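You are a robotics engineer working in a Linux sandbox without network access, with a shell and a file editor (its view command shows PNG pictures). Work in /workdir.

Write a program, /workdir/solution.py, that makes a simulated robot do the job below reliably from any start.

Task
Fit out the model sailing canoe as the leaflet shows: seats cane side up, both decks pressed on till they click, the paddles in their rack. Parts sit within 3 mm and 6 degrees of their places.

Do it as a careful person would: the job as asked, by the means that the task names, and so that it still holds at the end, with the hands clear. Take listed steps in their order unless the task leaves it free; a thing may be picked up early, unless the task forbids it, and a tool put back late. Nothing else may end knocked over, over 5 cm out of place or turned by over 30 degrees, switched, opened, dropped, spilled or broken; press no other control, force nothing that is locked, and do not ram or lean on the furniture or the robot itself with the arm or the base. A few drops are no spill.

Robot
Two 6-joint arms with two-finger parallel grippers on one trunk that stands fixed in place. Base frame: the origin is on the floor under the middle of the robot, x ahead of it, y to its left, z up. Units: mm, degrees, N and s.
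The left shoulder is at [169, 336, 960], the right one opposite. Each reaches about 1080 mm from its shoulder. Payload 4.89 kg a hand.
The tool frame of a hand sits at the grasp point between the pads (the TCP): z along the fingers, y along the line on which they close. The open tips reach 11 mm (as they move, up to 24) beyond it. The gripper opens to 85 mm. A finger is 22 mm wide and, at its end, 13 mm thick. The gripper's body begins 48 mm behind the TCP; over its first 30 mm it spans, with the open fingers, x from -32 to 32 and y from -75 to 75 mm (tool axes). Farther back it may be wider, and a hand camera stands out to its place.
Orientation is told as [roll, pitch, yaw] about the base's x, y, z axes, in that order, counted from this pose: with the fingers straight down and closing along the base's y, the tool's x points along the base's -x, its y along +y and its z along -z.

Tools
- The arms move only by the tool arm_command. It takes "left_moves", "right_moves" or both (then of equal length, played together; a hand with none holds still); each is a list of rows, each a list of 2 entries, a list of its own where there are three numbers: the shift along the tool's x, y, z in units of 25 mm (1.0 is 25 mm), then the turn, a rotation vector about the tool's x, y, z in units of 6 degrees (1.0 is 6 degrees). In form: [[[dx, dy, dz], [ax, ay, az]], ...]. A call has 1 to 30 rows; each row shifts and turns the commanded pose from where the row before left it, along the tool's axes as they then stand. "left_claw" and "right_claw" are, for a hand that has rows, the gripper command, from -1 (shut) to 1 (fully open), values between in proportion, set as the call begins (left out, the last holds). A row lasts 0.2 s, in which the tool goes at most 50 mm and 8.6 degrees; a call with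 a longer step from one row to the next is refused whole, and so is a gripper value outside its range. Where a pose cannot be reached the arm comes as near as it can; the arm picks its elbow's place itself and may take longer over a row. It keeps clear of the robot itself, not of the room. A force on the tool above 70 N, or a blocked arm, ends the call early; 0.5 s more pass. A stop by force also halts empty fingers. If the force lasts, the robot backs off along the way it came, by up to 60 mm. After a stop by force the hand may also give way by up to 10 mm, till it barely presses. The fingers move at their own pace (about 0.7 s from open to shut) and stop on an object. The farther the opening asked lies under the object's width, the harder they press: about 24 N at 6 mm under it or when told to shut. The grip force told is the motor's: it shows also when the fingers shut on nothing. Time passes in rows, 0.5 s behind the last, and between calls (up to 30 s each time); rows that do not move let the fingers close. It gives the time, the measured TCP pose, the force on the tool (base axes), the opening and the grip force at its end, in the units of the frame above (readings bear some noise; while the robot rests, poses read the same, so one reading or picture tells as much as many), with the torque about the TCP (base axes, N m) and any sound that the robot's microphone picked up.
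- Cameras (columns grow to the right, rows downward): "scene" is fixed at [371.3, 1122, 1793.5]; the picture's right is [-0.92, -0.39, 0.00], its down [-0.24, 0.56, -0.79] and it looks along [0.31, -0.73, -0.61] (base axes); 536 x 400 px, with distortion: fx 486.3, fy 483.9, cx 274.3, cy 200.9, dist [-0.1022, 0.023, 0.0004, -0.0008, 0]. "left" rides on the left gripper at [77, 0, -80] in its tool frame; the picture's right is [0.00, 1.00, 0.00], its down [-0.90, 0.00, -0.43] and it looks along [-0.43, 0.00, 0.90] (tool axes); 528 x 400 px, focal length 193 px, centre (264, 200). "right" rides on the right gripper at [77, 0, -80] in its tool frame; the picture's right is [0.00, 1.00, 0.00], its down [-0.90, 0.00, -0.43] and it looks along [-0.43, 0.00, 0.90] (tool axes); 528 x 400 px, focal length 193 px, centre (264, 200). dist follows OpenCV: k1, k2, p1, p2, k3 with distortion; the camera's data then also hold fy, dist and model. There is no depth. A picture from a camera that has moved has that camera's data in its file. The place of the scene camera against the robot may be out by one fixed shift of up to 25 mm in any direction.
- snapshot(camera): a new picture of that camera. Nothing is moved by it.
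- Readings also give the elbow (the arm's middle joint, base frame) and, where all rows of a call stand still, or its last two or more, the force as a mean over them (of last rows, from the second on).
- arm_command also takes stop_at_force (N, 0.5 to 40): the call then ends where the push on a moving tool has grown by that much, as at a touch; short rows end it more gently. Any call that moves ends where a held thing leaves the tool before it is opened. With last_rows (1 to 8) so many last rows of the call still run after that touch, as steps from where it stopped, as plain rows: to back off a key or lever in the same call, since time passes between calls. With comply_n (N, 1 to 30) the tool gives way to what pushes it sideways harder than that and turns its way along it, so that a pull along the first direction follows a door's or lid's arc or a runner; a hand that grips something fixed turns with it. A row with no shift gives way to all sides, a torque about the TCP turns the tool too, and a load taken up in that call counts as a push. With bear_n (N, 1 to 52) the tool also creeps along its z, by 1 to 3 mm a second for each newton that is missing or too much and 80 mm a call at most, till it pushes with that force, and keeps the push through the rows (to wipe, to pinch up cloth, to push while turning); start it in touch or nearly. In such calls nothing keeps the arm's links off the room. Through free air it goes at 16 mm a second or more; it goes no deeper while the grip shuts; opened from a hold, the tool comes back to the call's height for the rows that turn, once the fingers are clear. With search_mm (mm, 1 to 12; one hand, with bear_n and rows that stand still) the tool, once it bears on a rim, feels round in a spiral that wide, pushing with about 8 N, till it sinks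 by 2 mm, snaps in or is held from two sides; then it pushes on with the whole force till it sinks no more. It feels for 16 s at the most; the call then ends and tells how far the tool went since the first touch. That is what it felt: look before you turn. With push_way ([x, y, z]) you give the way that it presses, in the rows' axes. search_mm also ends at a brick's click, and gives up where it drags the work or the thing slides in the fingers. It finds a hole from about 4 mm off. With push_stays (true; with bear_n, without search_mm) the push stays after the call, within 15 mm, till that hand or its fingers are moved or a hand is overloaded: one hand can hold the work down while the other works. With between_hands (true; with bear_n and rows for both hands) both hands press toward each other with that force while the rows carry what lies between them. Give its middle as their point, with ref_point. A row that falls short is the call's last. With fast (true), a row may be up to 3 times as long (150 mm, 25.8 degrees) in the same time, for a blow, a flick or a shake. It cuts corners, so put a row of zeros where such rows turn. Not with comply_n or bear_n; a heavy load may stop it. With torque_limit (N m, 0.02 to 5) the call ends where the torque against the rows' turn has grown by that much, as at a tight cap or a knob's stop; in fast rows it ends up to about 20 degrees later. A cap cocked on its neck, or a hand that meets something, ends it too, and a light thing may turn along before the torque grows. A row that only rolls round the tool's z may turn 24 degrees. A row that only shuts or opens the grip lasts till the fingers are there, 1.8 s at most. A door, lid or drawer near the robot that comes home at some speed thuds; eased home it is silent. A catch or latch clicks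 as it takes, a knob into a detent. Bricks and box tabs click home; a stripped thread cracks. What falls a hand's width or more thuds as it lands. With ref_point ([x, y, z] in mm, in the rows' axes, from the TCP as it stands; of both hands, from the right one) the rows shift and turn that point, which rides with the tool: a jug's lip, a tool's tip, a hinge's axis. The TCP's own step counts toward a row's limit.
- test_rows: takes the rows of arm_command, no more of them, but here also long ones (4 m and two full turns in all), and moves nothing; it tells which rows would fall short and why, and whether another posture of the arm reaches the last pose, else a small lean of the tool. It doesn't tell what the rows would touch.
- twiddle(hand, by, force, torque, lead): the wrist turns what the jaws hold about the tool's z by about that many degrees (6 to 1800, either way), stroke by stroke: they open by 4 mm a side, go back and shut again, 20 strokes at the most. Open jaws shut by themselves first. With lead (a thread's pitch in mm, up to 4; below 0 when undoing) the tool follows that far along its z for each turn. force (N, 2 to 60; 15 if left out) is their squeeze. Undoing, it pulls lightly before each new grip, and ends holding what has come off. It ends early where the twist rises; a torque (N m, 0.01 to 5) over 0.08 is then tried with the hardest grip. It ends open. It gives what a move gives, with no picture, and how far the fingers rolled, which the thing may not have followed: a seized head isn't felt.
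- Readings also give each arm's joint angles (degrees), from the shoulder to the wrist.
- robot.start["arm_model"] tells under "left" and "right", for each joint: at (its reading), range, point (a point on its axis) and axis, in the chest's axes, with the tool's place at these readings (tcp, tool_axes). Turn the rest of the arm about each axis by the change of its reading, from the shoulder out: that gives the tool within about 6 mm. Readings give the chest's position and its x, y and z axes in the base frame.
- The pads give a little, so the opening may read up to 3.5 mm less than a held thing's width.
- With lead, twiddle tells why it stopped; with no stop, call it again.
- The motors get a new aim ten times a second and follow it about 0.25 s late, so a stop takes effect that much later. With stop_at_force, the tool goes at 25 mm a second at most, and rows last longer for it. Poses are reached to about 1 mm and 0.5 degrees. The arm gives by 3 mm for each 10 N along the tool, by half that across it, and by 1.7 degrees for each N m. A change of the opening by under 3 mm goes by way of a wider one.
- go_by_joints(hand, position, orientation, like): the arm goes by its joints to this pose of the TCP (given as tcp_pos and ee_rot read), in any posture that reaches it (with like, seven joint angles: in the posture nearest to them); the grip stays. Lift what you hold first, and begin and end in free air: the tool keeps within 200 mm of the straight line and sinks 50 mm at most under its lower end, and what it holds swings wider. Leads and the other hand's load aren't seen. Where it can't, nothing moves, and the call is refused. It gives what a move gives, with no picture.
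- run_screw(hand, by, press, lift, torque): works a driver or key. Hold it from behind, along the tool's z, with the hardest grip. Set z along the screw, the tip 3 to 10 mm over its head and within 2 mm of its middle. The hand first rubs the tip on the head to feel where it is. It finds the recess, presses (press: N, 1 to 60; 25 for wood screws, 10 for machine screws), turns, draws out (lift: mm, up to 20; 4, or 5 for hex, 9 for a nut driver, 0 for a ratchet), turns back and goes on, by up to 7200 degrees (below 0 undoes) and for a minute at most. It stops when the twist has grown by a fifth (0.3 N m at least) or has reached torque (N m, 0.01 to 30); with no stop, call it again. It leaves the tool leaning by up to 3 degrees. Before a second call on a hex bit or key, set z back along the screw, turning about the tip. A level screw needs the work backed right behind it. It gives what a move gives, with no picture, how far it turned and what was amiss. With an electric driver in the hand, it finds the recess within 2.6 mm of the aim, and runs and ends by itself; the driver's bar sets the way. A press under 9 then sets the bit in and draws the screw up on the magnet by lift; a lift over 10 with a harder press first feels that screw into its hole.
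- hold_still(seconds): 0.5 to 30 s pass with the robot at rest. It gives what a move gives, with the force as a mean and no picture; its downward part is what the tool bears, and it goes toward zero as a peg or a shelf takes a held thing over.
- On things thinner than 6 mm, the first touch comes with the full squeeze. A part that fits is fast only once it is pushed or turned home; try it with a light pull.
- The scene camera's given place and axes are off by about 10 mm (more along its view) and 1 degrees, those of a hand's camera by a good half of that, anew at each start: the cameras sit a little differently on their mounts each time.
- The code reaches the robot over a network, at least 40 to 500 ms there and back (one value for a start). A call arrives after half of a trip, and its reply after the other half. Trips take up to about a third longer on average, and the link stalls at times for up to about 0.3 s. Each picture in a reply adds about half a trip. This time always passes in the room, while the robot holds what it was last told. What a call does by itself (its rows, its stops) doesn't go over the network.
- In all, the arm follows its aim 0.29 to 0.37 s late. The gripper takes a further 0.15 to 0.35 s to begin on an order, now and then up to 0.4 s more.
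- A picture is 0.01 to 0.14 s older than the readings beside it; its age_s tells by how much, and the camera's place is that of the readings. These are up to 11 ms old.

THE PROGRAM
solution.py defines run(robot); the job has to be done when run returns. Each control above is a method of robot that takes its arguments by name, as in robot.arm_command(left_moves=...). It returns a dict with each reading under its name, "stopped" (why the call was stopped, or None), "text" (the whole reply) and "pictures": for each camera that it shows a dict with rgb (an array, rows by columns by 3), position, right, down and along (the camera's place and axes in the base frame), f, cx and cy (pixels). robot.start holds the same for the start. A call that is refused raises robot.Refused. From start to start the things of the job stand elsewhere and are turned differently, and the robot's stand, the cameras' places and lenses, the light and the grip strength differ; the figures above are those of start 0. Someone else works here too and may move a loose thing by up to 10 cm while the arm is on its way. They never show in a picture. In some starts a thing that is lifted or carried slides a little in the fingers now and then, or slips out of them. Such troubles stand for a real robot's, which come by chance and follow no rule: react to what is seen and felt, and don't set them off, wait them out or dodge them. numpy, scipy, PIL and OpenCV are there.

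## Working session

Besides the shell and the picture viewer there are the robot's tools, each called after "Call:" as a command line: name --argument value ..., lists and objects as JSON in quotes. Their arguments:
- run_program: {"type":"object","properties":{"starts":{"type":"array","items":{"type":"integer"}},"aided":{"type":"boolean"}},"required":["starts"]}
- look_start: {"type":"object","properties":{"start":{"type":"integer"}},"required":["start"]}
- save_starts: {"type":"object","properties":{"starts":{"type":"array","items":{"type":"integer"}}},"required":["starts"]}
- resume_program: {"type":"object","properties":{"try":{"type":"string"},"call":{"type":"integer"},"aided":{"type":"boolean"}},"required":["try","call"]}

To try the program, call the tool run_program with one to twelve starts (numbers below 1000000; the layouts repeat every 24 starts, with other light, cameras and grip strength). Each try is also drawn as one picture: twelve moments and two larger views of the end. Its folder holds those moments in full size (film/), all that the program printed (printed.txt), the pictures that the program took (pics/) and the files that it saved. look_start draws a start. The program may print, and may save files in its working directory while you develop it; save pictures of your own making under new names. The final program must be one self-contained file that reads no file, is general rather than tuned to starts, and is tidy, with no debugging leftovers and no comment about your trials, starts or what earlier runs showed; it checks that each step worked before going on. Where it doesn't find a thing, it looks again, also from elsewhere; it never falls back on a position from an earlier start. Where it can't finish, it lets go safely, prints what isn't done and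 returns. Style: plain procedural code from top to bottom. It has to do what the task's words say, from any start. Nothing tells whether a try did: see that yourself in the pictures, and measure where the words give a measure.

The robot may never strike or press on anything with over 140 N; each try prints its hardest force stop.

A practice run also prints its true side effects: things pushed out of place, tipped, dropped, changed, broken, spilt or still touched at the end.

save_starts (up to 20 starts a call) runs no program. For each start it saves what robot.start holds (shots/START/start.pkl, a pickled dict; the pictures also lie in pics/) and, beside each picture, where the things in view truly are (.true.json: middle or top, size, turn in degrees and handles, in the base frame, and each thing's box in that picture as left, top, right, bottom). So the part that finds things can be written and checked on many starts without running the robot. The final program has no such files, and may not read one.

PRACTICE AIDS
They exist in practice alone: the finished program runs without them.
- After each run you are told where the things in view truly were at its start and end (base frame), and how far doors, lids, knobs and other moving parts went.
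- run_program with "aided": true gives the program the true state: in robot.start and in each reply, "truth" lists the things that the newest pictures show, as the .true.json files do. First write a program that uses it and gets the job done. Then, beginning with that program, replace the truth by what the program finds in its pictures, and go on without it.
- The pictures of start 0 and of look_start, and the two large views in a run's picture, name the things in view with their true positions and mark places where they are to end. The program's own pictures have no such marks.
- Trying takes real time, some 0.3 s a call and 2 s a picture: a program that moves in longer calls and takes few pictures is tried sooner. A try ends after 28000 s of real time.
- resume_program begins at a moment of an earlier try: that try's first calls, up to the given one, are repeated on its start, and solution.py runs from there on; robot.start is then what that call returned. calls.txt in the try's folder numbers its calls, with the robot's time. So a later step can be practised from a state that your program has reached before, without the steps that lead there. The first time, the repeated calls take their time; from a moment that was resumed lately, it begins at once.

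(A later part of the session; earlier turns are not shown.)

View /tmp/a.png

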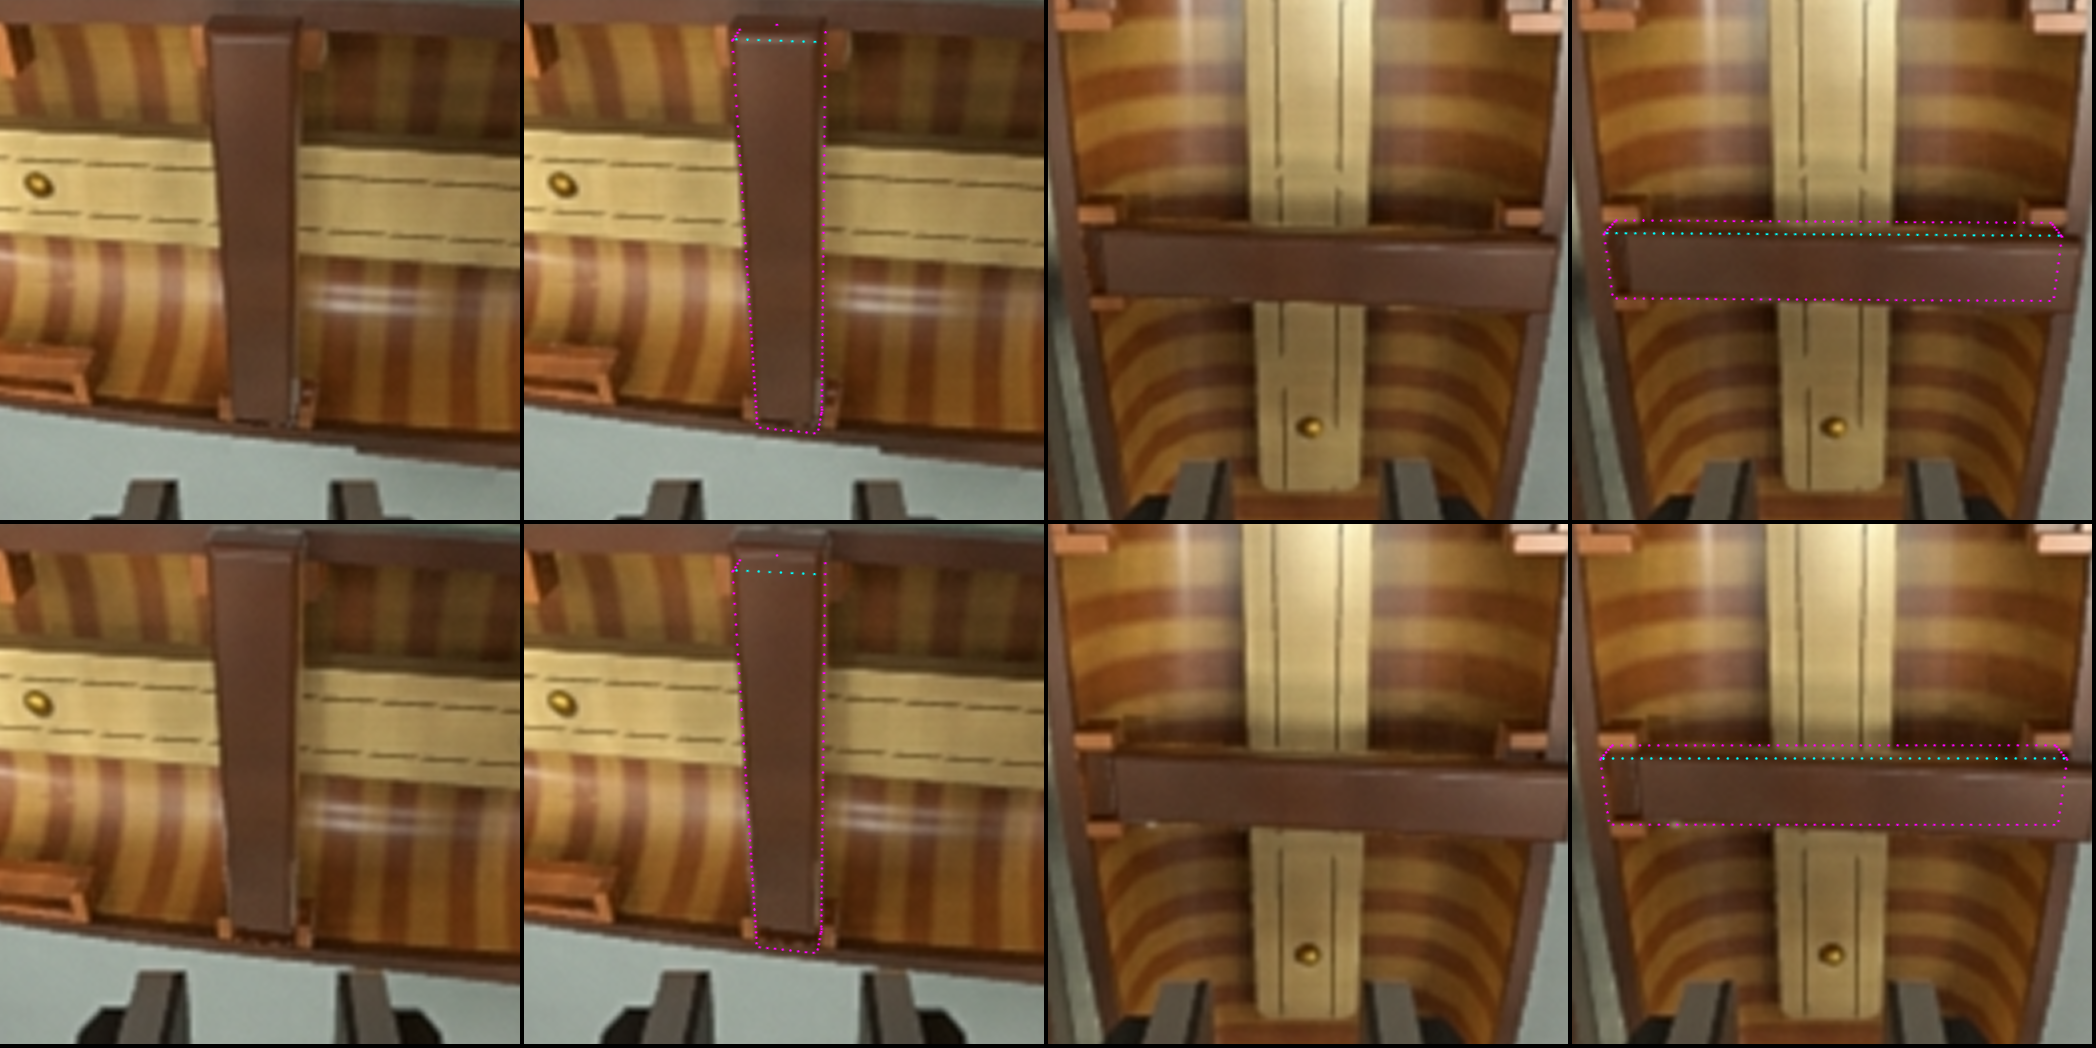

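Call:
run_program --starts '[25,28,29,31,32,33,34,35]'

```text
start 25: the program ran to its end; ended at 1477 s after 584 calls; force stops 0; side effects: none; picture: runs/019_start25/film.png
truly, at the start (base frame, mm): short seat middle [938.0, 329.0, 744.0], turned 96.0 degrees; carrying yoke middle [894.0, 126.0, 760.0], turned -92.0 degrees; long seat middle [892.0, 68.0, 760.0], turned -92.0 degrees; mast thwart middle [800.0, 277.0, 744.0], turned -178.0 degrees; floor board middle [897.0, -63.0, 744.0], turned -41.0 degrees; mast middle [916.0, -216.0, 838.0], turned -86.0 degrees; pennant middle [931.0, -417.0, 783.0], turned 94.0 degrees; paddle middle [923.0, -313.0, 811.0], turned 4.0 degrees; paddle middle [926.0, -354.0, 811.0], turned 4.0 degrees; bow deck middle [764.0, -407.0, 752.0], turned -180.0 degrees; stern deck middle [699.0, 197.0, 752.0], turned 79.0 degrees; canoe hull middle [722.0, -90.0, 789.0], turned -90.0 degrees; parts rest middle [895.0, 171.0, 748.0], turned -92.0 degrees; parts block middle [923.0, -315.0, 751.0], turned -86.0 degrees
truly, at the end (base frame, mm): short seat middle [699.0, 17.0, 813.0], turned 88.0 degrees; carrying yoke middle [695.0, -95.0, 813.0], turned -92.0 degrees; long seat middle [693.0, -152.0, 813.0], turned -92.0 degrees; mast thwart middle [691.0, -212.0, 813.0], turned -92.0 degrees; floor board middle [695.0, -95.0, 784.0], turned 88.0 degrees; mast middle [916.0, -216.0, 838.0], turned -85.0 degrees; pennant middle [932.0, -417.0, 783.0], turned 94.0 degrees; paddle middle [924.0, -313.0, 811.0], turned 4.0 degrees; paddle middle [778.0, 14.0, 826.0], turned 88.0 degrees; bow deck middle [688.0, -274.0, 826.0], turned -92.0 degrees; stern deck middle [700.0, 84.0, 826.0], turned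 -92.0 degrees
Not fitted: fore paddle, mast, pennant

start 28: the program ran to its end; ended at 655 s after 257 calls; force stops 0; side effects: none; picture: runs/019_start28/film.png
truly, at the start (base frame, mm): short seat middle [830.0, 384.0, 744.0], turned 102.0 degrees; carrying yoke middle [930.0, 274.0, 760.0], turned -77.0 degrees; long seat middle [942.0, 218.0, 760.0], turned -77.0 degrees; mast thwart middle [759.0, 385.0, 744.0], turned -7.0 degrees; floor board middle [911.0, 37.0, 744.0], turned -93.0 degrees; mast middle [947.0, -204.0, 838.0], turned -96.0 degrees; pennant middle [925.0, -405.0, 783.0], turned 84.0 degrees; paddle middle [936.0, -302.0, 811.0], turned -6.0 degrees; paddle middle [932.0, -343.0, 811.0], turned -6.0 degrees; bow deck middle [769.0, -314.0, 752.0], turned -176.0 degrees; stern deck middle [666.0, 313.0, 752.0], turned -119.0 degrees; parts rest middle [920.0, 318.0, 748.0], turned -77.0 degrees; canoe hull middle [722.0, 10.0, 789.0], turned -90.0 degrees; parts block middle [936.0, -304.0, 751.0], turned -96.0 degrees; wooden triangle middle [804.0, -525.0, 748.0], turned -42.0 degrees
truly, at the end (base frame, mm): short seat middle [698.0, 122.0, 813.0], turned 90.0 degrees; carrying yoke middle [691.0, 12.0, 802.0], turned -87.0 degrees; long seat middle [942.0, 218.0, 760.0], turned -77.0 degrees; mast thwart middle [759.0, 385.0, 744.0], turned -7.0 degrees; floor board middle [698.0, 10.0, 784.0], turned -90.0 degrees; mast middle [947.0, -204.0, 838.0], turned -96.0 degrees; pennant middle [925.0, -405.0, 783.0], turned 84.0 degrees; paddle middle [936.0, -302.0, 811.0], turned -6.0 degrees; paddle middle [932.0, -343.0, 811.0], turned -6.0 degrees; bow deck middle [769.0, -314.0, 752.0], turned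 -176.0 degrees; stern deck middle [666.0, 313.0, 752.0], turned -119.0 degrees
Not fitted: yoke, long seat, mast thwart, bow deck, stern deck, aft paddle, fore paddle, mast, pennant

start 29: the program ran to its end; ended at 837 s after 321 calls; force stops 0; side effects: none; picture: runs/019_start29/film.png
truly, at the start (base frame, mm): short seat middle [963.0, 315.0, 747.0], turned 136.0 degrees; carrying yoke middle [896.0, 224.0, 760.0], turned -90.0 degrees; long seat middle [896.0, 166.0, 760.0], turned -90.0 degrees; mast thwart middle [976.0, 170.0, 744.0], turned -170.0 degrees; floor board middle [926.0, 12.0, 744.0], turned -28.0 degrees; mast middle [844.0, -159.0, 838.0], turned -89.0 degrees; pennant middle [850.0, -361.0, 783.0], turned 91.0 degrees; paddle middle [847.0, -257.0, 811.0], turned 1.0 degrees; paddle middle [848.0, -298.0, 811.0], turned 1.0 degrees; bow deck middle [720.0, -306.0, 752.0], turned -60.0 degrees; stern deck middle [797.0, 388.0, 752.0], turned -23.0 degrees; canoe hull middle [722.0, 10.0, 789.0], turned -90.0 degrees; parts rest middle [895.0, 269.0, 748.0], turned -90.0 degrees
truly, at the end (base frame, mm): short seat middle [698.0, 122.0, 813.0], turned 90.0 degrees; carrying yoke middle [698.0, 10.0, 813.0], turned -90.0 degrees; long seat middle [702.0, -34.0, 800.0], turned -63.0 degrees; mast thwart middle [976.0, 170.0, 744.0], turned -170.0 degrees; floor board middle [699.0, 10.0, 784.0], turned -90.0 degrees; mast middle [844.0, -159.0, 838.0], turned -89.0 degrees; pennant middle [850.0, -361.0, 783.0], turned 91.0 degrees; paddle middle [847.0, -257.0, 811.0], turned 1.0 degrees; paddle middle [848.0, -298.0, 811.0], turned 1.0 degrees; bow deck middle [720.0, -306.0, 752.0], turned -60.0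 degrees; stern deck middle [797.0, 388.0, 752.0], turned -23.0 degrees
Not fitted: long seat, mast thwart, bow deck, stern deck, aft paddle, fore paddle, mast, pennant

start 31: the program ran to its end; ended at 1094 s after 372 calls; force stops 0; side effects: none; picture: runs/019_start31/film.png
truly, at the start (base frame, mm): short seat middle [844.0, 404.0, 744.0], turned 123.0 degrees; carrying yoke middle [885.0, 178.0, 760.0], turned -82.0 degrees; long seat middle [893.0, 120.0, 760.0], turned -82.0 degrees; mast thwart middle [818.0, 290.0, 753.0], turned -73.0 degrees; floor board middle [897.0, -60.0, 744.0], turned 59.0 degrees; mast middle [886.0, -225.0, 838.0], turned -89.0 degrees; pennant middle [891.0, -427.0, 783.0], turned 91.0 degrees; paddle middle [888.0, -323.0, 811.0], turned 1.0 degrees; paddle middle [889.0, -364.0, 811.0], turned 1.0 degrees; bow deck middle [1012.0, -441.0, 752.0], turned -120.0 degrees; stern deck middle [700.0, 294.0, 752.0], turned -109.0 degrees
truly, at the end (base frame, mm): short seat middle [698.0, 71.0, 813.0], turned 90.0 degrees; carrying yoke middle [697.0, -40.0, 813.0], turned 90.0 degrees; long seat middle [697.0, -98.0, 813.0], turned -90.0 degrees; mast thwart middle [698.0, -158.0, 813.0], turned -90.0 degrees; floor board middle [697.0, -41.0, 784.0], turned -90.0 degrees; mast middle [886.0, -225.0, 838.0], turned -89.0 degrees; pennant middle [891.0, -427.0, 783.0], turned 91.0 degrees; paddle middle [888.0, -323.0, 811.0], turned 1.0 degrees; paddle middle [889.0, -364.0, 811.0], turned 1.0 degrees; bow deck middle [698.0, -219.0, 826.0], turned -90.0 degrees; stern deck middle [698.0, 139.0, 826.0], turned -92.0 degrees
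Not fitted: aft paddle, fore paddle, mast, pennant

start 32: the program ran to its end; ended at 258 s after 74 calls; force stops 0; side effects: none; picture: runs/019_start32/film.png
truly, at the start (base frame, mm): short seat middle [846.0, 274.0, 748.0], turned -101.0 degrees; carrying yoke middle [913.0, 233.0, 760.0], turned -82.0 degrees; long seat middle [921.0, 175.0, 760.0], turned -82.0 degrees; mast thwart middle [777.0, 366.0, 744.0], turned -14.0 degrees; floor board middle [906.0, 12.0, 744.0], turned -114.0 degrees; mast middle [846.0, -251.0, 838.0], turned -89.0 degrees; pennant middle [850.0, -453.0, 783.0], turned 91.0 degrees; paddle middle [848.0, -349.0, 811.0], turned 1.0 degrees; paddle middle [849.0, -390.0, 811.0], turned 1.0 degrees; bow deck middle [709.0, -345.0, 752.0], turned -99.0 degrees; stern deck middle [692.0, 331.0, 752.0], turned -141.0 degrees; canoe hull middle [722.0, -40.0, 789.0], turned -90.0 degrees
truly, at the end (base frame, mm): short seat middle [846.0, 274.0, 748.0], turned -101.0 degrees; carrying yoke middle [913.0, 233.0, 760.0], turned -82.0 degrees; long seat middle [921.0, 175.0, 760.0], turned -82.0 degrees; mast thwart middle [777.0, 366.0, 744.0], turned -14.0 degrees; floor board middle [906.0, 12.0, 744.0], turned -114.0 degrees; mast middle [846.0, -251.0, 838.0], turned -89.0 degrees; pennant middle [850.0, -453.0, 783.0], turned 91.0 degrees; paddle middle [848.0, -349.0, 811.0], turned 1.0 degrees; paddle middle [849.0, -390.0, 811.0], turned 1.0 degrees; bow deck middle [709.0, -345.0, 752.0], turned -99.0 degrees; stern deck middle [692.0, 331.0, 752.0], turned -141.0 degrees
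Not fitted: floor board, short seat, yoke, long seat, mast thwart, bow deck, stern deck, aft paddle, fore paddle, mast, pennant

start 33: the program ran to its end; ended at 1158 s after 431 calls; force stops 0; side effects: none; picture: runs/019_start33/film.png
truly, at the start (base frame, mm): short seat middle [832.0, 386.0, 757.0], turned 88.0 degrees; carrying yoke middle [882.0, 295.0, 760.0], turned -81.0 degrees; long seat middle [891.0, 238.0, 760.0], turned -81.0 degrees; mast thwart middle [718.0, 353.0, 744.0], turned -163.0 degrees; floor board middle [892.0, 113.0, 744.0], turned 50.0 degrees; mast middle [859.0, -84.0, 838.0], turned -84.0 degrees; pennant middle [880.0, -285.0, 783.0], turned 96.0 degrees; paddle middle [869.0, -181.0, 811.0], turned 6.0 degrees; paddle middle [873.0, -222.0, 811.0], turned 6.0 degrees; bow deck middle [757.0, -274.0, 752.0], turned -25.0 degrees; stern deck middle [740.0, 467.0, 752.0], turned 165.0 degrees; parts rest middle [875.0, 340.0, 748.0], turned -81.0 degrees; canoe hull middle [722.0, 60.0, 789.0], turned -90.0 degrees; parts block middle [870.0, -184.0, 751.0], turned -84.0 degrees
truly, at the end (base frame, mm): short seat middle [698.0, 172.0, 813.0], turned 90.0 degrees; carrying yoke middle [697.0, 60.0, 813.0], turned -90.0 degrees; long seat middle [698.0, 2.0, 813.0], turned -90.0 degrees; mast thwart middle [698.0, -58.0, 813.0], turned 90.0 degrees; floor board middle [697.0, 60.0, 784.0], turned -90.0 degrees; mast middle [688.0, -4.0, 871.0], turned -79.0 degrees; pennant middle [881.0, -286.0, 783.0], turned 96.0 degrees; paddle middle [783.0, 108.0, 826.0], turned -90.0 degrees; paddle middle [783.0, 172.0, 826.0], turned -90.0 degrees; bow deck middle [698.0, -119.0, 826.0], turned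 -90.0 degrees; stern deck middle [698.0, 239.0, 826.0], turned -90.0 degrees
Not fitted: mast, pennant

start 34: the program ran to its end; ended at 751 s after 296 calls; force stops 0; side effects: none; picture: runs/019_start34/film.png
truly, at the start (base frame, mm): short seat middle [682.0, 375.0, 744.0], turned -160.0 degrees; carrying yoke middle [910.0, 309.0, 760.0], turned -81.0 degrees; long seat middle [920.0, 252.0, 760.0], turned -81.0 degrees; mast thwart middle [985.0, 208.0, 744.0], turned -65.0 degrees; floor board middle [896.0, 21.0, 744.0], turned 38.0 degrees; mast middle [897.0, -150.0, 838.0], turned -96.0 degrees; pennant middle [876.0, -351.0, 783.0], turned 84.0 degrees; paddle middle [887.0, -248.0, 811.0], turned -6.0 degrees; paddle middle [882.0, -289.0, 811.0], turned -6.0 degrees; bow deck middle [995.0, -98.0, 752.0], turned -157.0 degrees; stern deck middle [884.0, 149.0, 752.0], turned -110.0 degrees; canoe hull middle [722.0, 60.0, 789.0], turned -90.0 degrees; parts block middle [887.0, -250.0, 751.0], turned -96.0 degrees
truly, at the end (base frame, mm): short seat middle [698.0, 172.0, 813.0], turned 90.0 degrees; carrying yoke middle [698.0, 60.0, 813.0], turned -90.0 degrees; long seat middle [702.0, -3.0, 803.0], turned -69.0 degrees; mast thwart middle [985.0, 208.0, 744.0], turned -65.0 degrees; floor board middle [698.0, 61.0, 784.0], turned 90.0 degrees; mast middle [897.0, -150.0, 838.0], turned -96.0 degrees; pennant middle [876.0, -351.0, 783.0], turned 84.0 degrees; paddle middle [887.0, -248.0, 811.0], turned -6.0 degrees; paddle middle [882.0, -289.0, 811.0], turned -6.0 degrees; bow deck middle [995.0, -98.0, 752.0], turned -157.0 degrees; stern deck middle [884.0, 149.0, 752.0], turned -110.0 degrees
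Not fitted: long seat, mast thwart, bow deck, stern deck, aft paddle, fore paddle, mast, pennant

start 35: the program crashed; ended at 324 s after 124 calls; force stops 0; side effects: none; picture: runs/019_start35/film.png
truly, at the start (base frame, mm): short seat middle [824.0, 422.0, 755.0], turned 133.0 degrees; carrying yoke middle [882.0, 274.0, 760.0], turned -83.0 degrees; long seat middle [889.0, 217.0, 760.0], turned -83.0 degrees; mast thwart middle [980.0, 395.0, 744.0], turned 39.0 degrees; floor board middle [891.0, 32.0, 744.0], turned -91.0 degrees; mast middle [901.0, -193.0, 838.0], turned -93.0 degrees; pennant middle [891.0, -394.0, 783.0], turned 87.0 degrees; paddle middle [896.0, -290.0, 811.0], turned -3.0 degrees; paddle middle [894.0, -331.0, 811.0], turned -3.0 degrees; bow deck middle [850.0, -133.0, 752.0], turned 179.0 degrees; stern deck middle [712.0, 300.0, 752.0], turned 11.0 degrees
truly, at the end (base frame, mm): short seat middle [827.0, 335.0, 753.0], turned -85.0 degrees; carrying yoke middle [882.0, 274.0, 760.0], turned -83.0 degrees; long seat middle [889.0, 217.0, 760.0], turned -83.0 degrees; mast thwart middle [980.0, 395.0, 744.0], turned 39.0 degrees; floor board middle [698.0, 11.0, 784.0], turned 90.0 degrees; mast middle [901.0, -193.0, 838.0], turned -93.0 degrees; pennant middle [891.0, -394.0, 783.0], turned 87.0 degrees; paddle middle [896.0, -290.0, 811.0], turned -3.0 degrees; paddle middle [894.0, -331.0, 811.0], turned -3.0 degrees; bow deck middle [850.0, -133.0, 752.0], turned 179.0 degrees; stern deck middle [712.0, 300.0, 752.0], turned 11.0 degrees; parts rest middle [876.0, 319.0, 748.0], turned -83.0 degrees; canoe hull middle [721.0, 10.0, 789.0], turned -90.0 degrees
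Traceback (most recent call last):
  File "solution.py", line 1459, in run
    if "hull" in world["poses"] and all(fit_part(world, name) for name in PLACES):
                                    ~~~^^^^^^^^^^^^^^^^^^^^^^^^^^^^^^^^^^^^^^^^^^
  File "solution.py", line 1459, in <genexpr>
    if "hull" in world["poses"] and all(fit_part(world, name) for name in PLACES):
                                        ~~~~~~~~^^^^^^^^^^^^^
  File "solution.py", line 1481, in g
    r = f(world, *a, **k)
  File "solution.py", line 1425, in fit_part
    views = locate(world, name)
  File "solution.py", line 1125, in locate
    survey(world)
    ~~~~~~^^^^^^^
  File "solution.py", line 1481, in g
    r = f(world, *a, **k)
  File "solution.py", line 1096, in survey
    if find_hull(world, views):
       ~~~~~~~~~^^^^^^^^^^^^^^
  File "solution.py", line 1481, in g
    r = f(world, *a, **k)
  File "solution.py", line 1073, in find_hull
    if before is not None and fit_edges(world, "hull", before, views, HULL_SPREAD / 30, reaches=(2, 2))[1] > 0.5:
                              ~~~~~~~~~^^^^^^^^^^^^^^^^^^^^^^^^^^^^^^^^^^^^^^^^^^^^^^^^^^^^^^^^^^^^^^^^
  File "solution.py", line 500, in fit_edges
    rows, offsets, weights = np.vstack(rows), np.concatenate(offsets), np.concatenate(weights)
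                             ~~~~~~~~~^^^^^^
ValueError: need at least one array to concatenate
```

```bash
cd /workdir; cat > dev/lg.sh <<'EOF'
#!/bin/sh
# lg.sh run start from to : log lines between robot times, without survey detail
awk -v a=${3:-0} -v b=${4:-99999} '{t=$0; sub(/^\[ */,"",t); t=t+0; if (t>=a && t<=b) print}' /workdir/runs/$(printf %03d $1)_start$2/log.txt | grep -v 'near.*\[[0-9]*, [0-9]*, [0-9]*, [0-9]*\]$' | sed -E 's/^\[ *([0-9]+) +[0-9]+ /\1 /; s/  +/ /g; s/array//g; s/np.float64//g' | cut -c1-${W:-230}
EOF
chmod +x dev/lg.sh; dev/lg.sh 19 28; echo; dev/lg.sh 19 32
```

```text
83 p16] hull True (([697.5, 10.1, 740.6]), (-0.11)) [([ 0.4, 2.4, 10. , 0.6, 0.3, 0.4]), ([ 3. , -1.2, -7.7, -0.1, 0.1, -0.2])]
83 p16] survey: missing []
123 p18] near floor board [911.3 36.9 744.9] hd 87 tilt 0 moved 0.7/0.2 met 0.87 col 0.86 [16, 17]
123 p18] plan floor board ('left', 'cost 3.5 w 26 open 38', ([911.6, 41.3, 769.1, -24.2, 1.6, 86.7]), 'to', ([697.9, 14.5, 808.8, -24. , 0.3, 89.9]))
139 p20] grip floor board change [ 0.2 0.1 -0.1 -0. -0. 0. ] met 0.80 col 0.70 gap 26.0
139 p20] take floor board gap 26.0
144 p21] grip floor board change [-0.1 -0.1 -0. 0. -0. -0.1] met 0.82 col 0.59 gap 26.0
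144 p21] aim [ 0.2 0.3 -0. 0. -0. -0. ]
146 p22] grip floor board change [-0.2 0.3 0. -0. -0.1 0.1] met 0.83 col 0.59 gap 26.0
146 p22] aim [ 0.1 0.1 0. -0. -0. -0. ]
160 p22] bear 3 {} off [-0.4 -0.2 -0.4 -0.1 -0.2 0.3] F [-0.03, -0.12, 1.05] 
165 p22] insert
173 p24] seated floor board [-0.1 0. -0.2 0.2 -0. 0.4] met 0.79 col 0.59 [22, 23]
173 p24] ===== floor board 233 MB
183 p26] near short seat [830. 384. 744.3] hd -168 tilt 1 moved 0.5/1.0 met 0.82 col 0.85 [24, 25]
183 p26] plan short seat ('left', 'cost 0.2 w 26 open 38', ([830.2, 383.9, 765.3, 0.3, 0.5, 12.1]), 'to', ([698.3, 122.2, 834.6, -0. , 0.3, -0.1]))
199 p28] grip short seat change [-0.2 -0.4 0.2 0.1 0.2 -0.2] met 0.72 col 0.29 gap 26.0
199 p28] take short seat gap 26.0
204 p29] grip short seat change [-0.3 -0.8 10.9 0.3 14.3 2.1] met 0.57 col 0.45 gap 26.0
204 p29] aim [-0. -0.3 -0. -0. -0. 0. ]
207 p30] grip short seat change [17.6 -0.4 0.8 0.4 46.1 -0.1] met 0.54 col 0.77 gap 26.0
207 p30] aim [ 0.4 -0.3 0.1 -0. 0. 0. ]
216 p30] bear 3 {} off [ 0.2 0. -8.4 0.4 -0.1 0.1] F [0.02, 0.01, -0.08] 
221 p30] insert
233 p32] seated short seat [-0. -0.2 -0.8 0. 1. 0.1] met 0.56 col -0.13 [30, 31]
233 p32] near short seat [705.2 134.4 803.9] hd -155 tilt 44 moved 14.0/50.9 met 0.79 col 0.42 [30, 31]
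233 p32] ** not in place short seat [ 7.1 12.3 -9.7 10. -43.8 24.3]
233 p32] plan short seat ('left', 'cost 5.8 w 26 open 32', ([703.3, 133.4, 836.3, 8.9, -18.3, 25.6]), 'to', ([719.3, 122.1, 838.2, 0. , 24.3, -0.1]))
251 p34] grip short seat change [ 0.3 0.4 0.4 -0.1 -0.2 0.2] met 0.68 col 0.22 gap 26.2
251 p34] take short seat gap 26.2
256 p35] grip short seat change [ 0.6 0.1 0.1 -0. 0.1 0. ] met 0.63 col 0.76 gap 26.2
256 p35] aim [-0.2 -0.2 -0. 0. -0. -0. ]
258 p36] grip short seat change [-0.2 -0. -0.1 0. -0. -0. ] met 0.79 col 0.70 gap 26.2
258 p36] aim [-0. -0.2 0.1 0. -0. 0. ]
264 p36] bear 3 {} off [ 0.4 0.1 0.3 -0.1 0. 0.1] F [-0.14, 0.03, 1.62] 
268 p36] insert
275 p38] seated short seat [ 0. -0.4 -0.3 -0. -0.9 0.1] met 0.76 col 0.75 [36, 37]
275 p38] ===== short seat 233 MB
286 p40] near yoke [929.7 274.4 760.8] hd -167 tilt 0 moved 0.8/0.4 met 0.76 col 0.80 [38, 39]
286 p40] plan yoke ('left', 'cost -0.0 w 14 open 26', ([929.8, 274.4, 779.5, -0.2, 0.3, 12.8]), 'to', ([698. , 10.2, 832.3, -0. , 0.3, -0.1]))
301 p42] grip yoke change [-0.3 0.3 0.2 0. 0.6 0. ] met 0.80 col 0.82 gap 14.2
301 p42] take yoke gap 14.2
307 p43] grip yoke change [-2. -0.8 7.7 -0.5 -6.7 -0.7] met 0.70 col 0.71 gap 14.2
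307 p43] aim [ 0.4 -0. -0.2 -0. -0. -0. ]
309 p44] grip yoke change [-0. 0.1 0. -0. 0. 0.1] met 0.65 col 0.63 gap 14.2
309 p44] aim [ 0.3 0.2 -0.3 -0. -0. -0. ]
322 p44] bear 3 {} off [-0.3 -0.1 -1.4 0.2 -0.2 0. ] F [-0.28, 0.18, 1.6] 
327 p44] insert
333 p46] seated yoke [ 0. 0.6 2.6 -0. -0.2 -0.1] met 0.53 col 0.49 [44, 45]
333 p46] ** not in place yoke [ 0. 0.6 2.6 -0. -0.2 -0.1]
333 p46] near yoke [699.6 10.9 815.6] hd 180 tilt 0 moved 4.1/0.5 met 0.57 col 0.52 [44, 45]
333 p46] ** not in place yoke [ 1.6 0.7 2. -0.2 0.1 -0.1]
333 p46] plan yoke ('left', 'cost -0.2 w 14 open 26', ([699.7, 10.9, 834.3, -0.3, 0.4, -0.2]), 'to', ([698. , 10.2, 832.3, -0. , 0.3, -0.1]))
348 p48] grip yoke change [ 0.4 -0. 0. 0. 0.1 -0.1] met 0.62 col 0.65 gap 14.1
348 p48] take yoke gap 14.1
350 p49] grip yoke change [-0. 0.1 0. 0. 0. -0. ] met 0.59 col 0.64 gap 14.1
350 p49] aim [ 0.4 0.1 -0.3 -0. -0. -0. ]
352 p50] grip yoke change [ 5.6 -0.6 5.1 0.1 -8.8 -0.6] met 0.68 col 0.72 gap 14.1
352 p50] aim [ 0.3 -0.1 -0.3 -0. -0. 0. ]
355 p50] ! left ['stop_at_force'] ["stopped in row 5 (left hand): the force on the tool changed by as much as was asked; the commanded pose now lies on the row's line, as far along as the tool got"] gap 14.1 [705.1, 11.2, 842.2]
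359 p51] grip yoke change [-6.4 0.1 2.2 0.2 4. 0.1] met 0.75 col 0.70 gap 14.1
359 p51] aim [ 0.3 -0.2 -0.2 -0. -0. -0. ]
361 p52] grip yoke change [ 0.1 0.1 0. -0. 0. 0. ] met 0.68 col 0.66 gap 14.1
361 p52] aim [ 0.5 0.2 -0.1 0. -0. 0. ]
367 p52] bear 3 {} off [ 0.7 -0.3 -2.9 0. -0.1 -0. ] F [-0.28, -0.07, 1.46] 
371 p52] insert
378 p54] seated yoke [ 0. 0.3 3. -0. 0.1 -0.4] met 0.52 col 0.51 [52, 53]
378 p54] ** not in place yoke [ 0. 0.3 3. -0. 0.1 -0.4]
378 p54] near yoke [702. 10.4 816.2] hd 180 tilt 1 moved 6.2/0.7 met 0.56 col 0.57 [52, 53]
378 p54] ** not in place yoke [ 4. 0.2 2.6 -0.6 -0.3 -0.1]
378 p54] plan yoke ('left', 'cost -0.2 w 14 open 26', ([702. , 10.6, 834.9, -0.6, 0. , -0.2]), 'to', ([698. , 10.2, 832.3, -0. , 0.3, -0.1]))
392 p56] grip yoke change [ 0.5 0.3 0.1 0.1 0. -0.4] met 0.67 col 0.70 gap 14.0
392 p56] take yoke gap 14.0
394 p57] grip yoke change [ 0.1 -0.1 0. -0. -0. -0.1] met 0.62 col 0.62 gap 14.0
394 p57] aim [ 0.3 0.1 -0.2 -0. -0. -0. ]
397 p58] grip yoke change [ 0.1 -0. 0. 0. -0. -0. ] met 0.58 col 0.60 gap 14.0
397 p58] aim [ 0.4 0.1 -0.3 -0. -0. -0. ]
410 p58] bear 3 {} off [-0.2 -0.1 2.4 -0. 0.1 -0.1] F [-0.15, 0.1, 2.13] 
419 p58] ! left ['bear_n', 'search_mm'] ['the left tool went since the first touch: [-4.4, 0.8, -7.5]', 'stopped in row 5 (left hand): it sank and bears again, or is held from two sides; the commanded pose is now the measured one'
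419 p58] bear 5 {'search_mm': 2} off [-4.5 0.9 -5. -0.1 0.3 3.2] F [-0.79, 0.58, 4.27] 
424 p58] insert
430 p60] seated yoke [ 0. 1. 1.3 -0. -2.1 0.5] met 0.44 col -0.03 [58, 59]
430 p60] near yoke [681.9 10.9 803.2] hd -175 tilt 40 moved 12.9/39.4 met 0.44 col 0.42 [58, 59]
461 p68] hull True (([697.5, 10.1, 740.6]), (-0.11)) [([ 0.4, 2.4, 10. , 0.6, 0.3, 0.4]), ([ 3. , -1.2, -7.7, -0.1, 0.1, -0.2])]
518 p76] hull True (([697.5, 10.1, 740.6]), (-0.11)) [([ 0.4, 2.4, 10. , 0.6, 0.3, 0.4]), ([ 3. , -1.2, -7.7, -0.1, 0.1, -0.2])]
518 p76] survey: missing []
555 p79] seated yoke [ 0. -0.1 0.7 0. -0.2 0.3] met 0.37 col -0.17 [76, 77, 78]
555 p79] near yoke [ 751.5 -135.8 743.1] hd -0 tilt 9 moved 1.9/0.7 met 0.78 col -0.07 [76, 77, 78]
590 p87] hull True (([697.5, 10.1, 740.6]), (-0.11)) [([ 0.4, 2.4, 10. , 0.6, 0.3, 0.4]), ([ 3. , -1.2, -7.7, -0.1, 0.1, -0.2])]
590 p87] survey: missing []
646 p91] seated yoke [-0. 0.1 -0.4 0. 1. 0.1] met 0.37 col 0.04 [87, 88, 89, 90]
646 p91] ** FAILED yoke 233 MB

88 p16] hull True (([688. , -32.5, 741.9]), (0.02)) [([ 3. , 1.9, 1.4, -0.2, 1. , 0.3]), ([ 2.6, -3.5, 3.3, -0. , -0.8, -0.3])]
88 p16] survey: missing []
130 p18] near floor board [913.1 -6.7 718.6] hd -114 tilt 0 moved 40.8/0.4 met 0.71 col 0.60 [16, 17]
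130 p18] plan floor board None
130 p18] plan floor board None
141 p20] near floor board [916.6 -6.1 698.6] hd -114 tilt 1 moved 20.3/1.3 met 0.56 col 0.55 [18, 19]
141 p20] plan floor board None
141 p20] plan floor board None
154 p22] near floor board [908.9 -1.6 706.8] hd -117 tilt 64 moved 12.1/65.4 met 0.48 col 0.51 [20, 21]
154 p22] plan floor board None
154 p22] plan floor board None
175 p24] near floor board [904.7 1. 716.1] hd -112 tilt 64 moved 10.6/21.5 met 0.59 col 0.57 [22, 23]
175 p24] plan floor board None
175 p24] plan floor board None
194 p26] near floor board [908.9 4.7 717.9] hd -115 tilt 52 moved 5.9/13.1 met 0.55 col 0.56 [24, 25]
194 p26] plan floor board None
194 p26] plan floor board None
211 p28] near floor board [909.3 5.4 715.9] hd -114 tilt 54 moved 2.2/3.5 met 0.66 col 0.55 [26, 27]
211 p28] plan floor board None
211 p28] plan floor board None
229 p30] near floor board [909.6 6.1 716.3] hd -113 tilt 54 moved 0.8/1.9 met 0.59 col 0.55 [28, 29]
229 p30] plan floor board None
229 p30] plan floor board None
246 p32] near floor board [914.8 27.2 724.4] hd -114 tilt 50 moved 23.3/3.9 met 0.68 col 0.59 [30, 31]
246 p32] plan floor board None
246 p32] plan floor board None
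246 p32] ** FAILED floor board 233 MB
```

```bash
cd /workdir && export W=170; dev/lg.sh 19 29 | grep -v " aim " | head -90 | tail -n +3;
```

```text
117 p18] near floor board [926.1 11.8 745.6] hd -28 tilt 0 moved 0.5/0.3 met 0.85 col 0.93 [16, 17]
117 p18] plan floor board ('left', 'cost 2.7 w 26 open 38', ([922.2, 13.8, 769.9, -11.2, -21.4, -28.2]), 'to', ([697.9, 14.5, 809.4, -23.9, 0.2, -90.1]))
134 p20] grip floor board change [-0. 0.4 -0.1 -0.2 0.1 -0.1] met 0.79 col 0.87 gap 26.3
134 p20] take floor board gap 26.3
139 p21] grip floor board change [-0.2 -0.2 -0.1 -0. -0. -0. ] met 0.76 col 0.71 gap 26.3
142 p22] grip floor board change [ 0.3 -0.1 -0. 0. 0. 0. ] met 0.80 col 0.59 gap 26.3
148 p22] bear 3 {} off [ 0.2 -0.5 -0.3 0.1 0. 0.1] F [-0.3, 0.17, 1.07] 
152 p22] insert
161 p24] seated floor board [ 0.9 -0. -0.8 -0.6 0. 0.1] met 0.77 col 0.83 [22, 23]
161 p24] ===== floor board 233 MB
171 p26] near short seat [962.6 315.3 748.1] hd 46 tilt 6 moved 0.4/180.0 met 0.79 col 0.84 [24, 25]
171 p26] plan short seat ('left', 'cost 1.2 w 26 open 38', ([962.1, 312.3, 771.7, 17. , -10.9, 45.3]), 'to', ([693.9, 122.2, 837.9, 0.1, -23.9, -0.1]))
186 p28] grip short seat change [-0.7 0.1 -0.2 0. 1.5 -0.2] met 0.70 col 0.38 gap 26.0
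186 p28] take short seat gap 26.0
192 p29] grip short seat change [-0.1 0.1 -0. 0. 0. 0. ] met 0.64 col 0.24 gap 26.0
194 p30] grip short seat change [-9.6 -0.2 -5.6 -0.1 23.7 0.1] met 0.38 col 0.69 gap 26.0
196 p30] ! left ['stop_at_force'] ["stopped in row 6 (left hand): the force on the tool changed by as much as was asked; the commanded pose now lies on the row's line, as
200 p31] grip short seat change [-9.3 0.6 18.9 0.1 -5. 0.6] met 0.63 col 0.67 gap 26.0
202 p31] ! left ['stop_at_force'] ["stopped in row 4 (left hand): the force on the tool changed by as much as was asked; the commanded pose now lies on the row's line, as
206 p32] grip short seat change [ 0. 0. 0. -0. 0.1 -0. ] met 0.51 col 0.65 gap 26.0
208 p32] ! left ['stop_at_force'] ["stopped in row 5 (left hand): the force on the tool changed by as much as was asked; the commanded pose now lies on the row's line, as
217 p32] ! left ['stop_at_force'] ["stopped in row 8 (left hand): the force on the tool changed by as much as was asked; the commanded pose now lies on the row's line, as
221 p32] ** insert failed
228 p34] near short seat [953.1 294.9 748.4] hd 67 tilt 10 moved 28.8/21.3 met 0.76 col 0.87 [32, 33]
228 p34] plan short seat ('left', 'cost 4.9 w 26 open 38', ([959.1, 299. , 772. , 32.5, -5.1, 63.9]), 'to', ([702.5, 122.1, 838.7, 0. , -35.9, -0.1]))
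243 p36] grip short seat change [-0.2 0. -0.1 0. 0. -0.1] met 0.79 col 0.59 gap 25.9
243 p36] take short seat gap 25.9
248 p37] grip short seat change [-7.1 -0.4 -5. -0.3 16.4 0. ] met 0.58 col 0.71 gap 25.9
251 p38] grip short seat change [ 8.6 0.6 -0.9 0.8 7.4 -0. ] met 0.89 col 0.54 gap 25.9
262 p38] bear 3 {} off [ 1. -0.3 1.9 0.1 -0.1 0.2] F [1.52, 2.13, 1.57] 
277 p38] ! left ['bear_n', 'search_mm'] ['the left tool went since the first touch: [-1.4, -0.4, -6.5]', 'stopped in row 5 (left hand): it sank and bears again, or is hel
277 p38] bear 5 {'search_mm': 2} off [-0.3 -0.7 -7.1 -0.4 -0.7 3.1] F [-0.07, 0.12, 4.35] 
282 p38] insert
291 p40] seated short seat [ 0. -0.3 0.8 -0. -4.5 0.5] met 0.54 col 0.29 [38, 39]
291 p40] near short seat [704. 121.4 801.9] hd -178 tilt 36 moved 8.1/178.6 met 0.77 col 0.51 [38, 39]
291 p40] ** not in place short seat [ 5.9 -0.8 -12.5 -1.5 -36.3 1.6]
291 p40] plan short seat ('left', 'cost 0.4 w 26 open 38', ([693.9, 121.7, 819.3, -1.2, -24.2, 1.4]), 'to', ([700.2, 122.2, 834.4, 0.1, 12.1, -0.1]))
310 p42] grip short seat change [-0.9 -0.1 0.3 0. 1.4 -0. ] met 0.47 col 0.45 gap 26.0
310 p42] take short seat gap 26.0
314 p43] grip short seat change [ -1.6 -0. 6. -0. -12.8 0.6] met 0.71 col 0.55 gap 26.0
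316 p44] grip short seat change [ 0.3 0.1 0.1 0. 0. -0. ] met 0.67 col 0.56 gap 26.0
327 p44] bear 3 {} off [ 0.1 -0.3 -0.7 -0.1 -0.2 -0.4] F [-0.16, 0.09, 1.26] 
332 p44] insert
340 p46] seated short seat [ 0. -0. -0.4 -0. -0.8 -0.4] met 0.79 col 0.62 [44, 45]
340 p46] ===== short seat 233 MB
350 p48] near yoke [896. 224.2 760.7] hd -180 tilt 0 moved 0.6/0.2 met 0.82 col 0.80 [46, 47]
350 p48] plan yoke ('left', 'cost -0.2 w 14 open 26', ([896. , 224.1, 779.4, 0.2, 0.1, 0.2]), 'to', ([698. , 10.2, 832.9, 0.1, 0.1, -0.1]))
363 p50] grip yoke change [-0.4 0.3 0.1 -0.1 0.1 0.2] met 0.83 col 0.82 gap 14.1
363 p50] take yoke gap 14.1
368 p51] grip yoke change [ 0.1 0.1 0. -0. -0. -0. ] met 0.78 col 0.73 gap 14.1
371 p52] grip yoke change [-0.1 -0. -0. -0. -0.1 0. ] met 0.70 col 0.61 gap 14.1
380 p52] bear 3 {} off [ 0. -0.1 -0.3 0.1 0.1 0. ] F [-0.36, 0.29, 1.8] 
385 p52] insert
391 p54] seated yoke [ 0. -0. -0. 0. -0.5 0.4] met 0.71 col 0.53 [52, 53]
391 p54] ===== yoke 233 MB
402 p56] near long seat [895.9 166.7 762.4] hd -180 tilt 16 moved 1.3/15.8 met 0.83 col 0.84 [54, 55]
402 p56] plan long seat ('left', 'cost 0.3 w 26 open 38', ([895.8, 171.7, 779.9, -16. , -0.6, 0.1]), 'to', ([697.9, -47.8, 832.3, 0.1, 0.1, -0.1]))
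419 p58] grip long seat change [ 0.3 -0.2 0.2 -0. -0.3 -0.1] met 0.63 col 0.47 gap 26.4
419 p58] take long seat gap 26.4
423 p59] grip long seat change [13.5 -0.2 13.7 -0.3 43.8 0.9] met 0.42 col 0.52 gap 26.4
428 p60] grip long seat change [12.8 0.2 -4.7 1.4 21.4 0.3] met 0.40 col 0.76 gap 26.4
439 p60] bear 3 {} off [-0.1 -0.4 -9.4 0.1 -0. 0. ] F [-0.07, 0.15, -0.12] 
444 p60] insert
452 p62] seated long seat [-0. 1.3 -0.9 -0. -1.5 -0.5] met 0.51 col -0.15 [60, 61]
452 p62] near long seat [707.6 -26.5 798.6] hd -160 tilt 0 moved 24.5/19.8 met 0.56 col 0.49 [60, 61]
452 p62] ** not in place long seat [ 9.7 21.3 -15.5 -0.2 -0.1 19.9]
452 p62] plan long seat ('left', 'cost 2.4 w 26 open 32', ([691.3, -32.3, 818.6, 4. , -11.3, 19.8]), 'to', ([680.6, -47.8, 834.1, 0.1, -11.9, -0.1]))
462 p63] ** take failed long seat gap 32.0
470 p65] seated long seat [-0. 0.1 -1.6 0. -0.6 0.6] met 0.42 col -0.10 [63, 64]
470 p65] near long seat [703.3 -27.8 802.7] hd -159 tilt 29 moved 6.1/29.1 met 0.77 col 0.60 [63, 64]
470 p65] ** not in place long seat [ 5.5 19.9 -11.4 -23.2 -18. 17.6]
470 p65] plan long seat None
470 p65] plan long seat ('left', 'cost 0.4 w 26 open 38', ([693.4, -21. , 822.1, -15.5, -32.8, 20.7]), 'to', ([695.8, -47.8, 836.8, 0.1, -11.9, -0.1]))
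470 p65] plan long seat ('right', 'cost 8.3 w 26 open 32', ([676.1, -29.4, 821.7, -16.1, -7.2, 17.1]), 'to', ([854.4, 31.2, 770.9, 12. , -7.9, -89.2]))
516 p66] ** take failed long seat gap 31.9
550 p74] hull True (([697.8, 10.4, 741.2]), (-0.09)) [([-9. , -1.6, -2.8, 0.1, 0.1, -0.2]), ([-5.5, 1.9, -2. , 0.1, -0. , -0.2])]
550 p74] survey: missing []
582 p76] near long seat [ 765.2 -759.3 758. ] hd 90 tilt 0 moved 5.9/0.5 met 0.54 col 0.37 [74, 75]
616 p84] hull True (([697.8, 10.4, 741.2]), (-0.09)) [([-9. , -1.6, -2.8, 0.1, 0.1, -0.2]), ([-5.5, 1.9, -2. , 0.1, -0. , -0.2])]
616 p84] survey: missing []
658 p87] near long seat [ 765.1 -755.9 757.5] hd 90 tilt 0 moved 9.7/0.5 met 0.45 col 0.42 [84, 85, 86]
692 p95] hull True (([697.8, 10.4, 741.2]), (-0.09)) [([-9. , -1.6, -2.8, 0.1, 0.1, -0.2]), ([-5.5, 1.9, -2. , 0.1, -0. , -0.2])]
692 p95] survey: missing []
739 p99] plan long seat ('right', 'cost -0.2 w 26 open 38', ([ 764.8, -759.3, 776.5, 0.4, -0.2, -89.5]), 'to', ([697.9, -47.8, 832.3, 0.1, 0.1, -0.1]))
746 p100] ! right ['stop_at_force'] ["stopped in row 5 (right hand): the force on the tool changed by as much as was asked; the commanded pose now lies on the row's line,
748 p100] ** take failed long seat gap 38.2
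756 p102] near long seat [ 762.3 -757.7 756.9] hd 90 tilt 0 moved 3.2/0.8 met 0.49 col 0.57 [100, 101]
756 p102] plan long seat ('right', 'cost -0.2 w 26 open 38', ([ 762.4, -757.6, 775.1, -0.1, 0.1, -89.8]), 'to', ([697.9, -47.8, 832.3, 0.1, 0.1, -0.1]))
```

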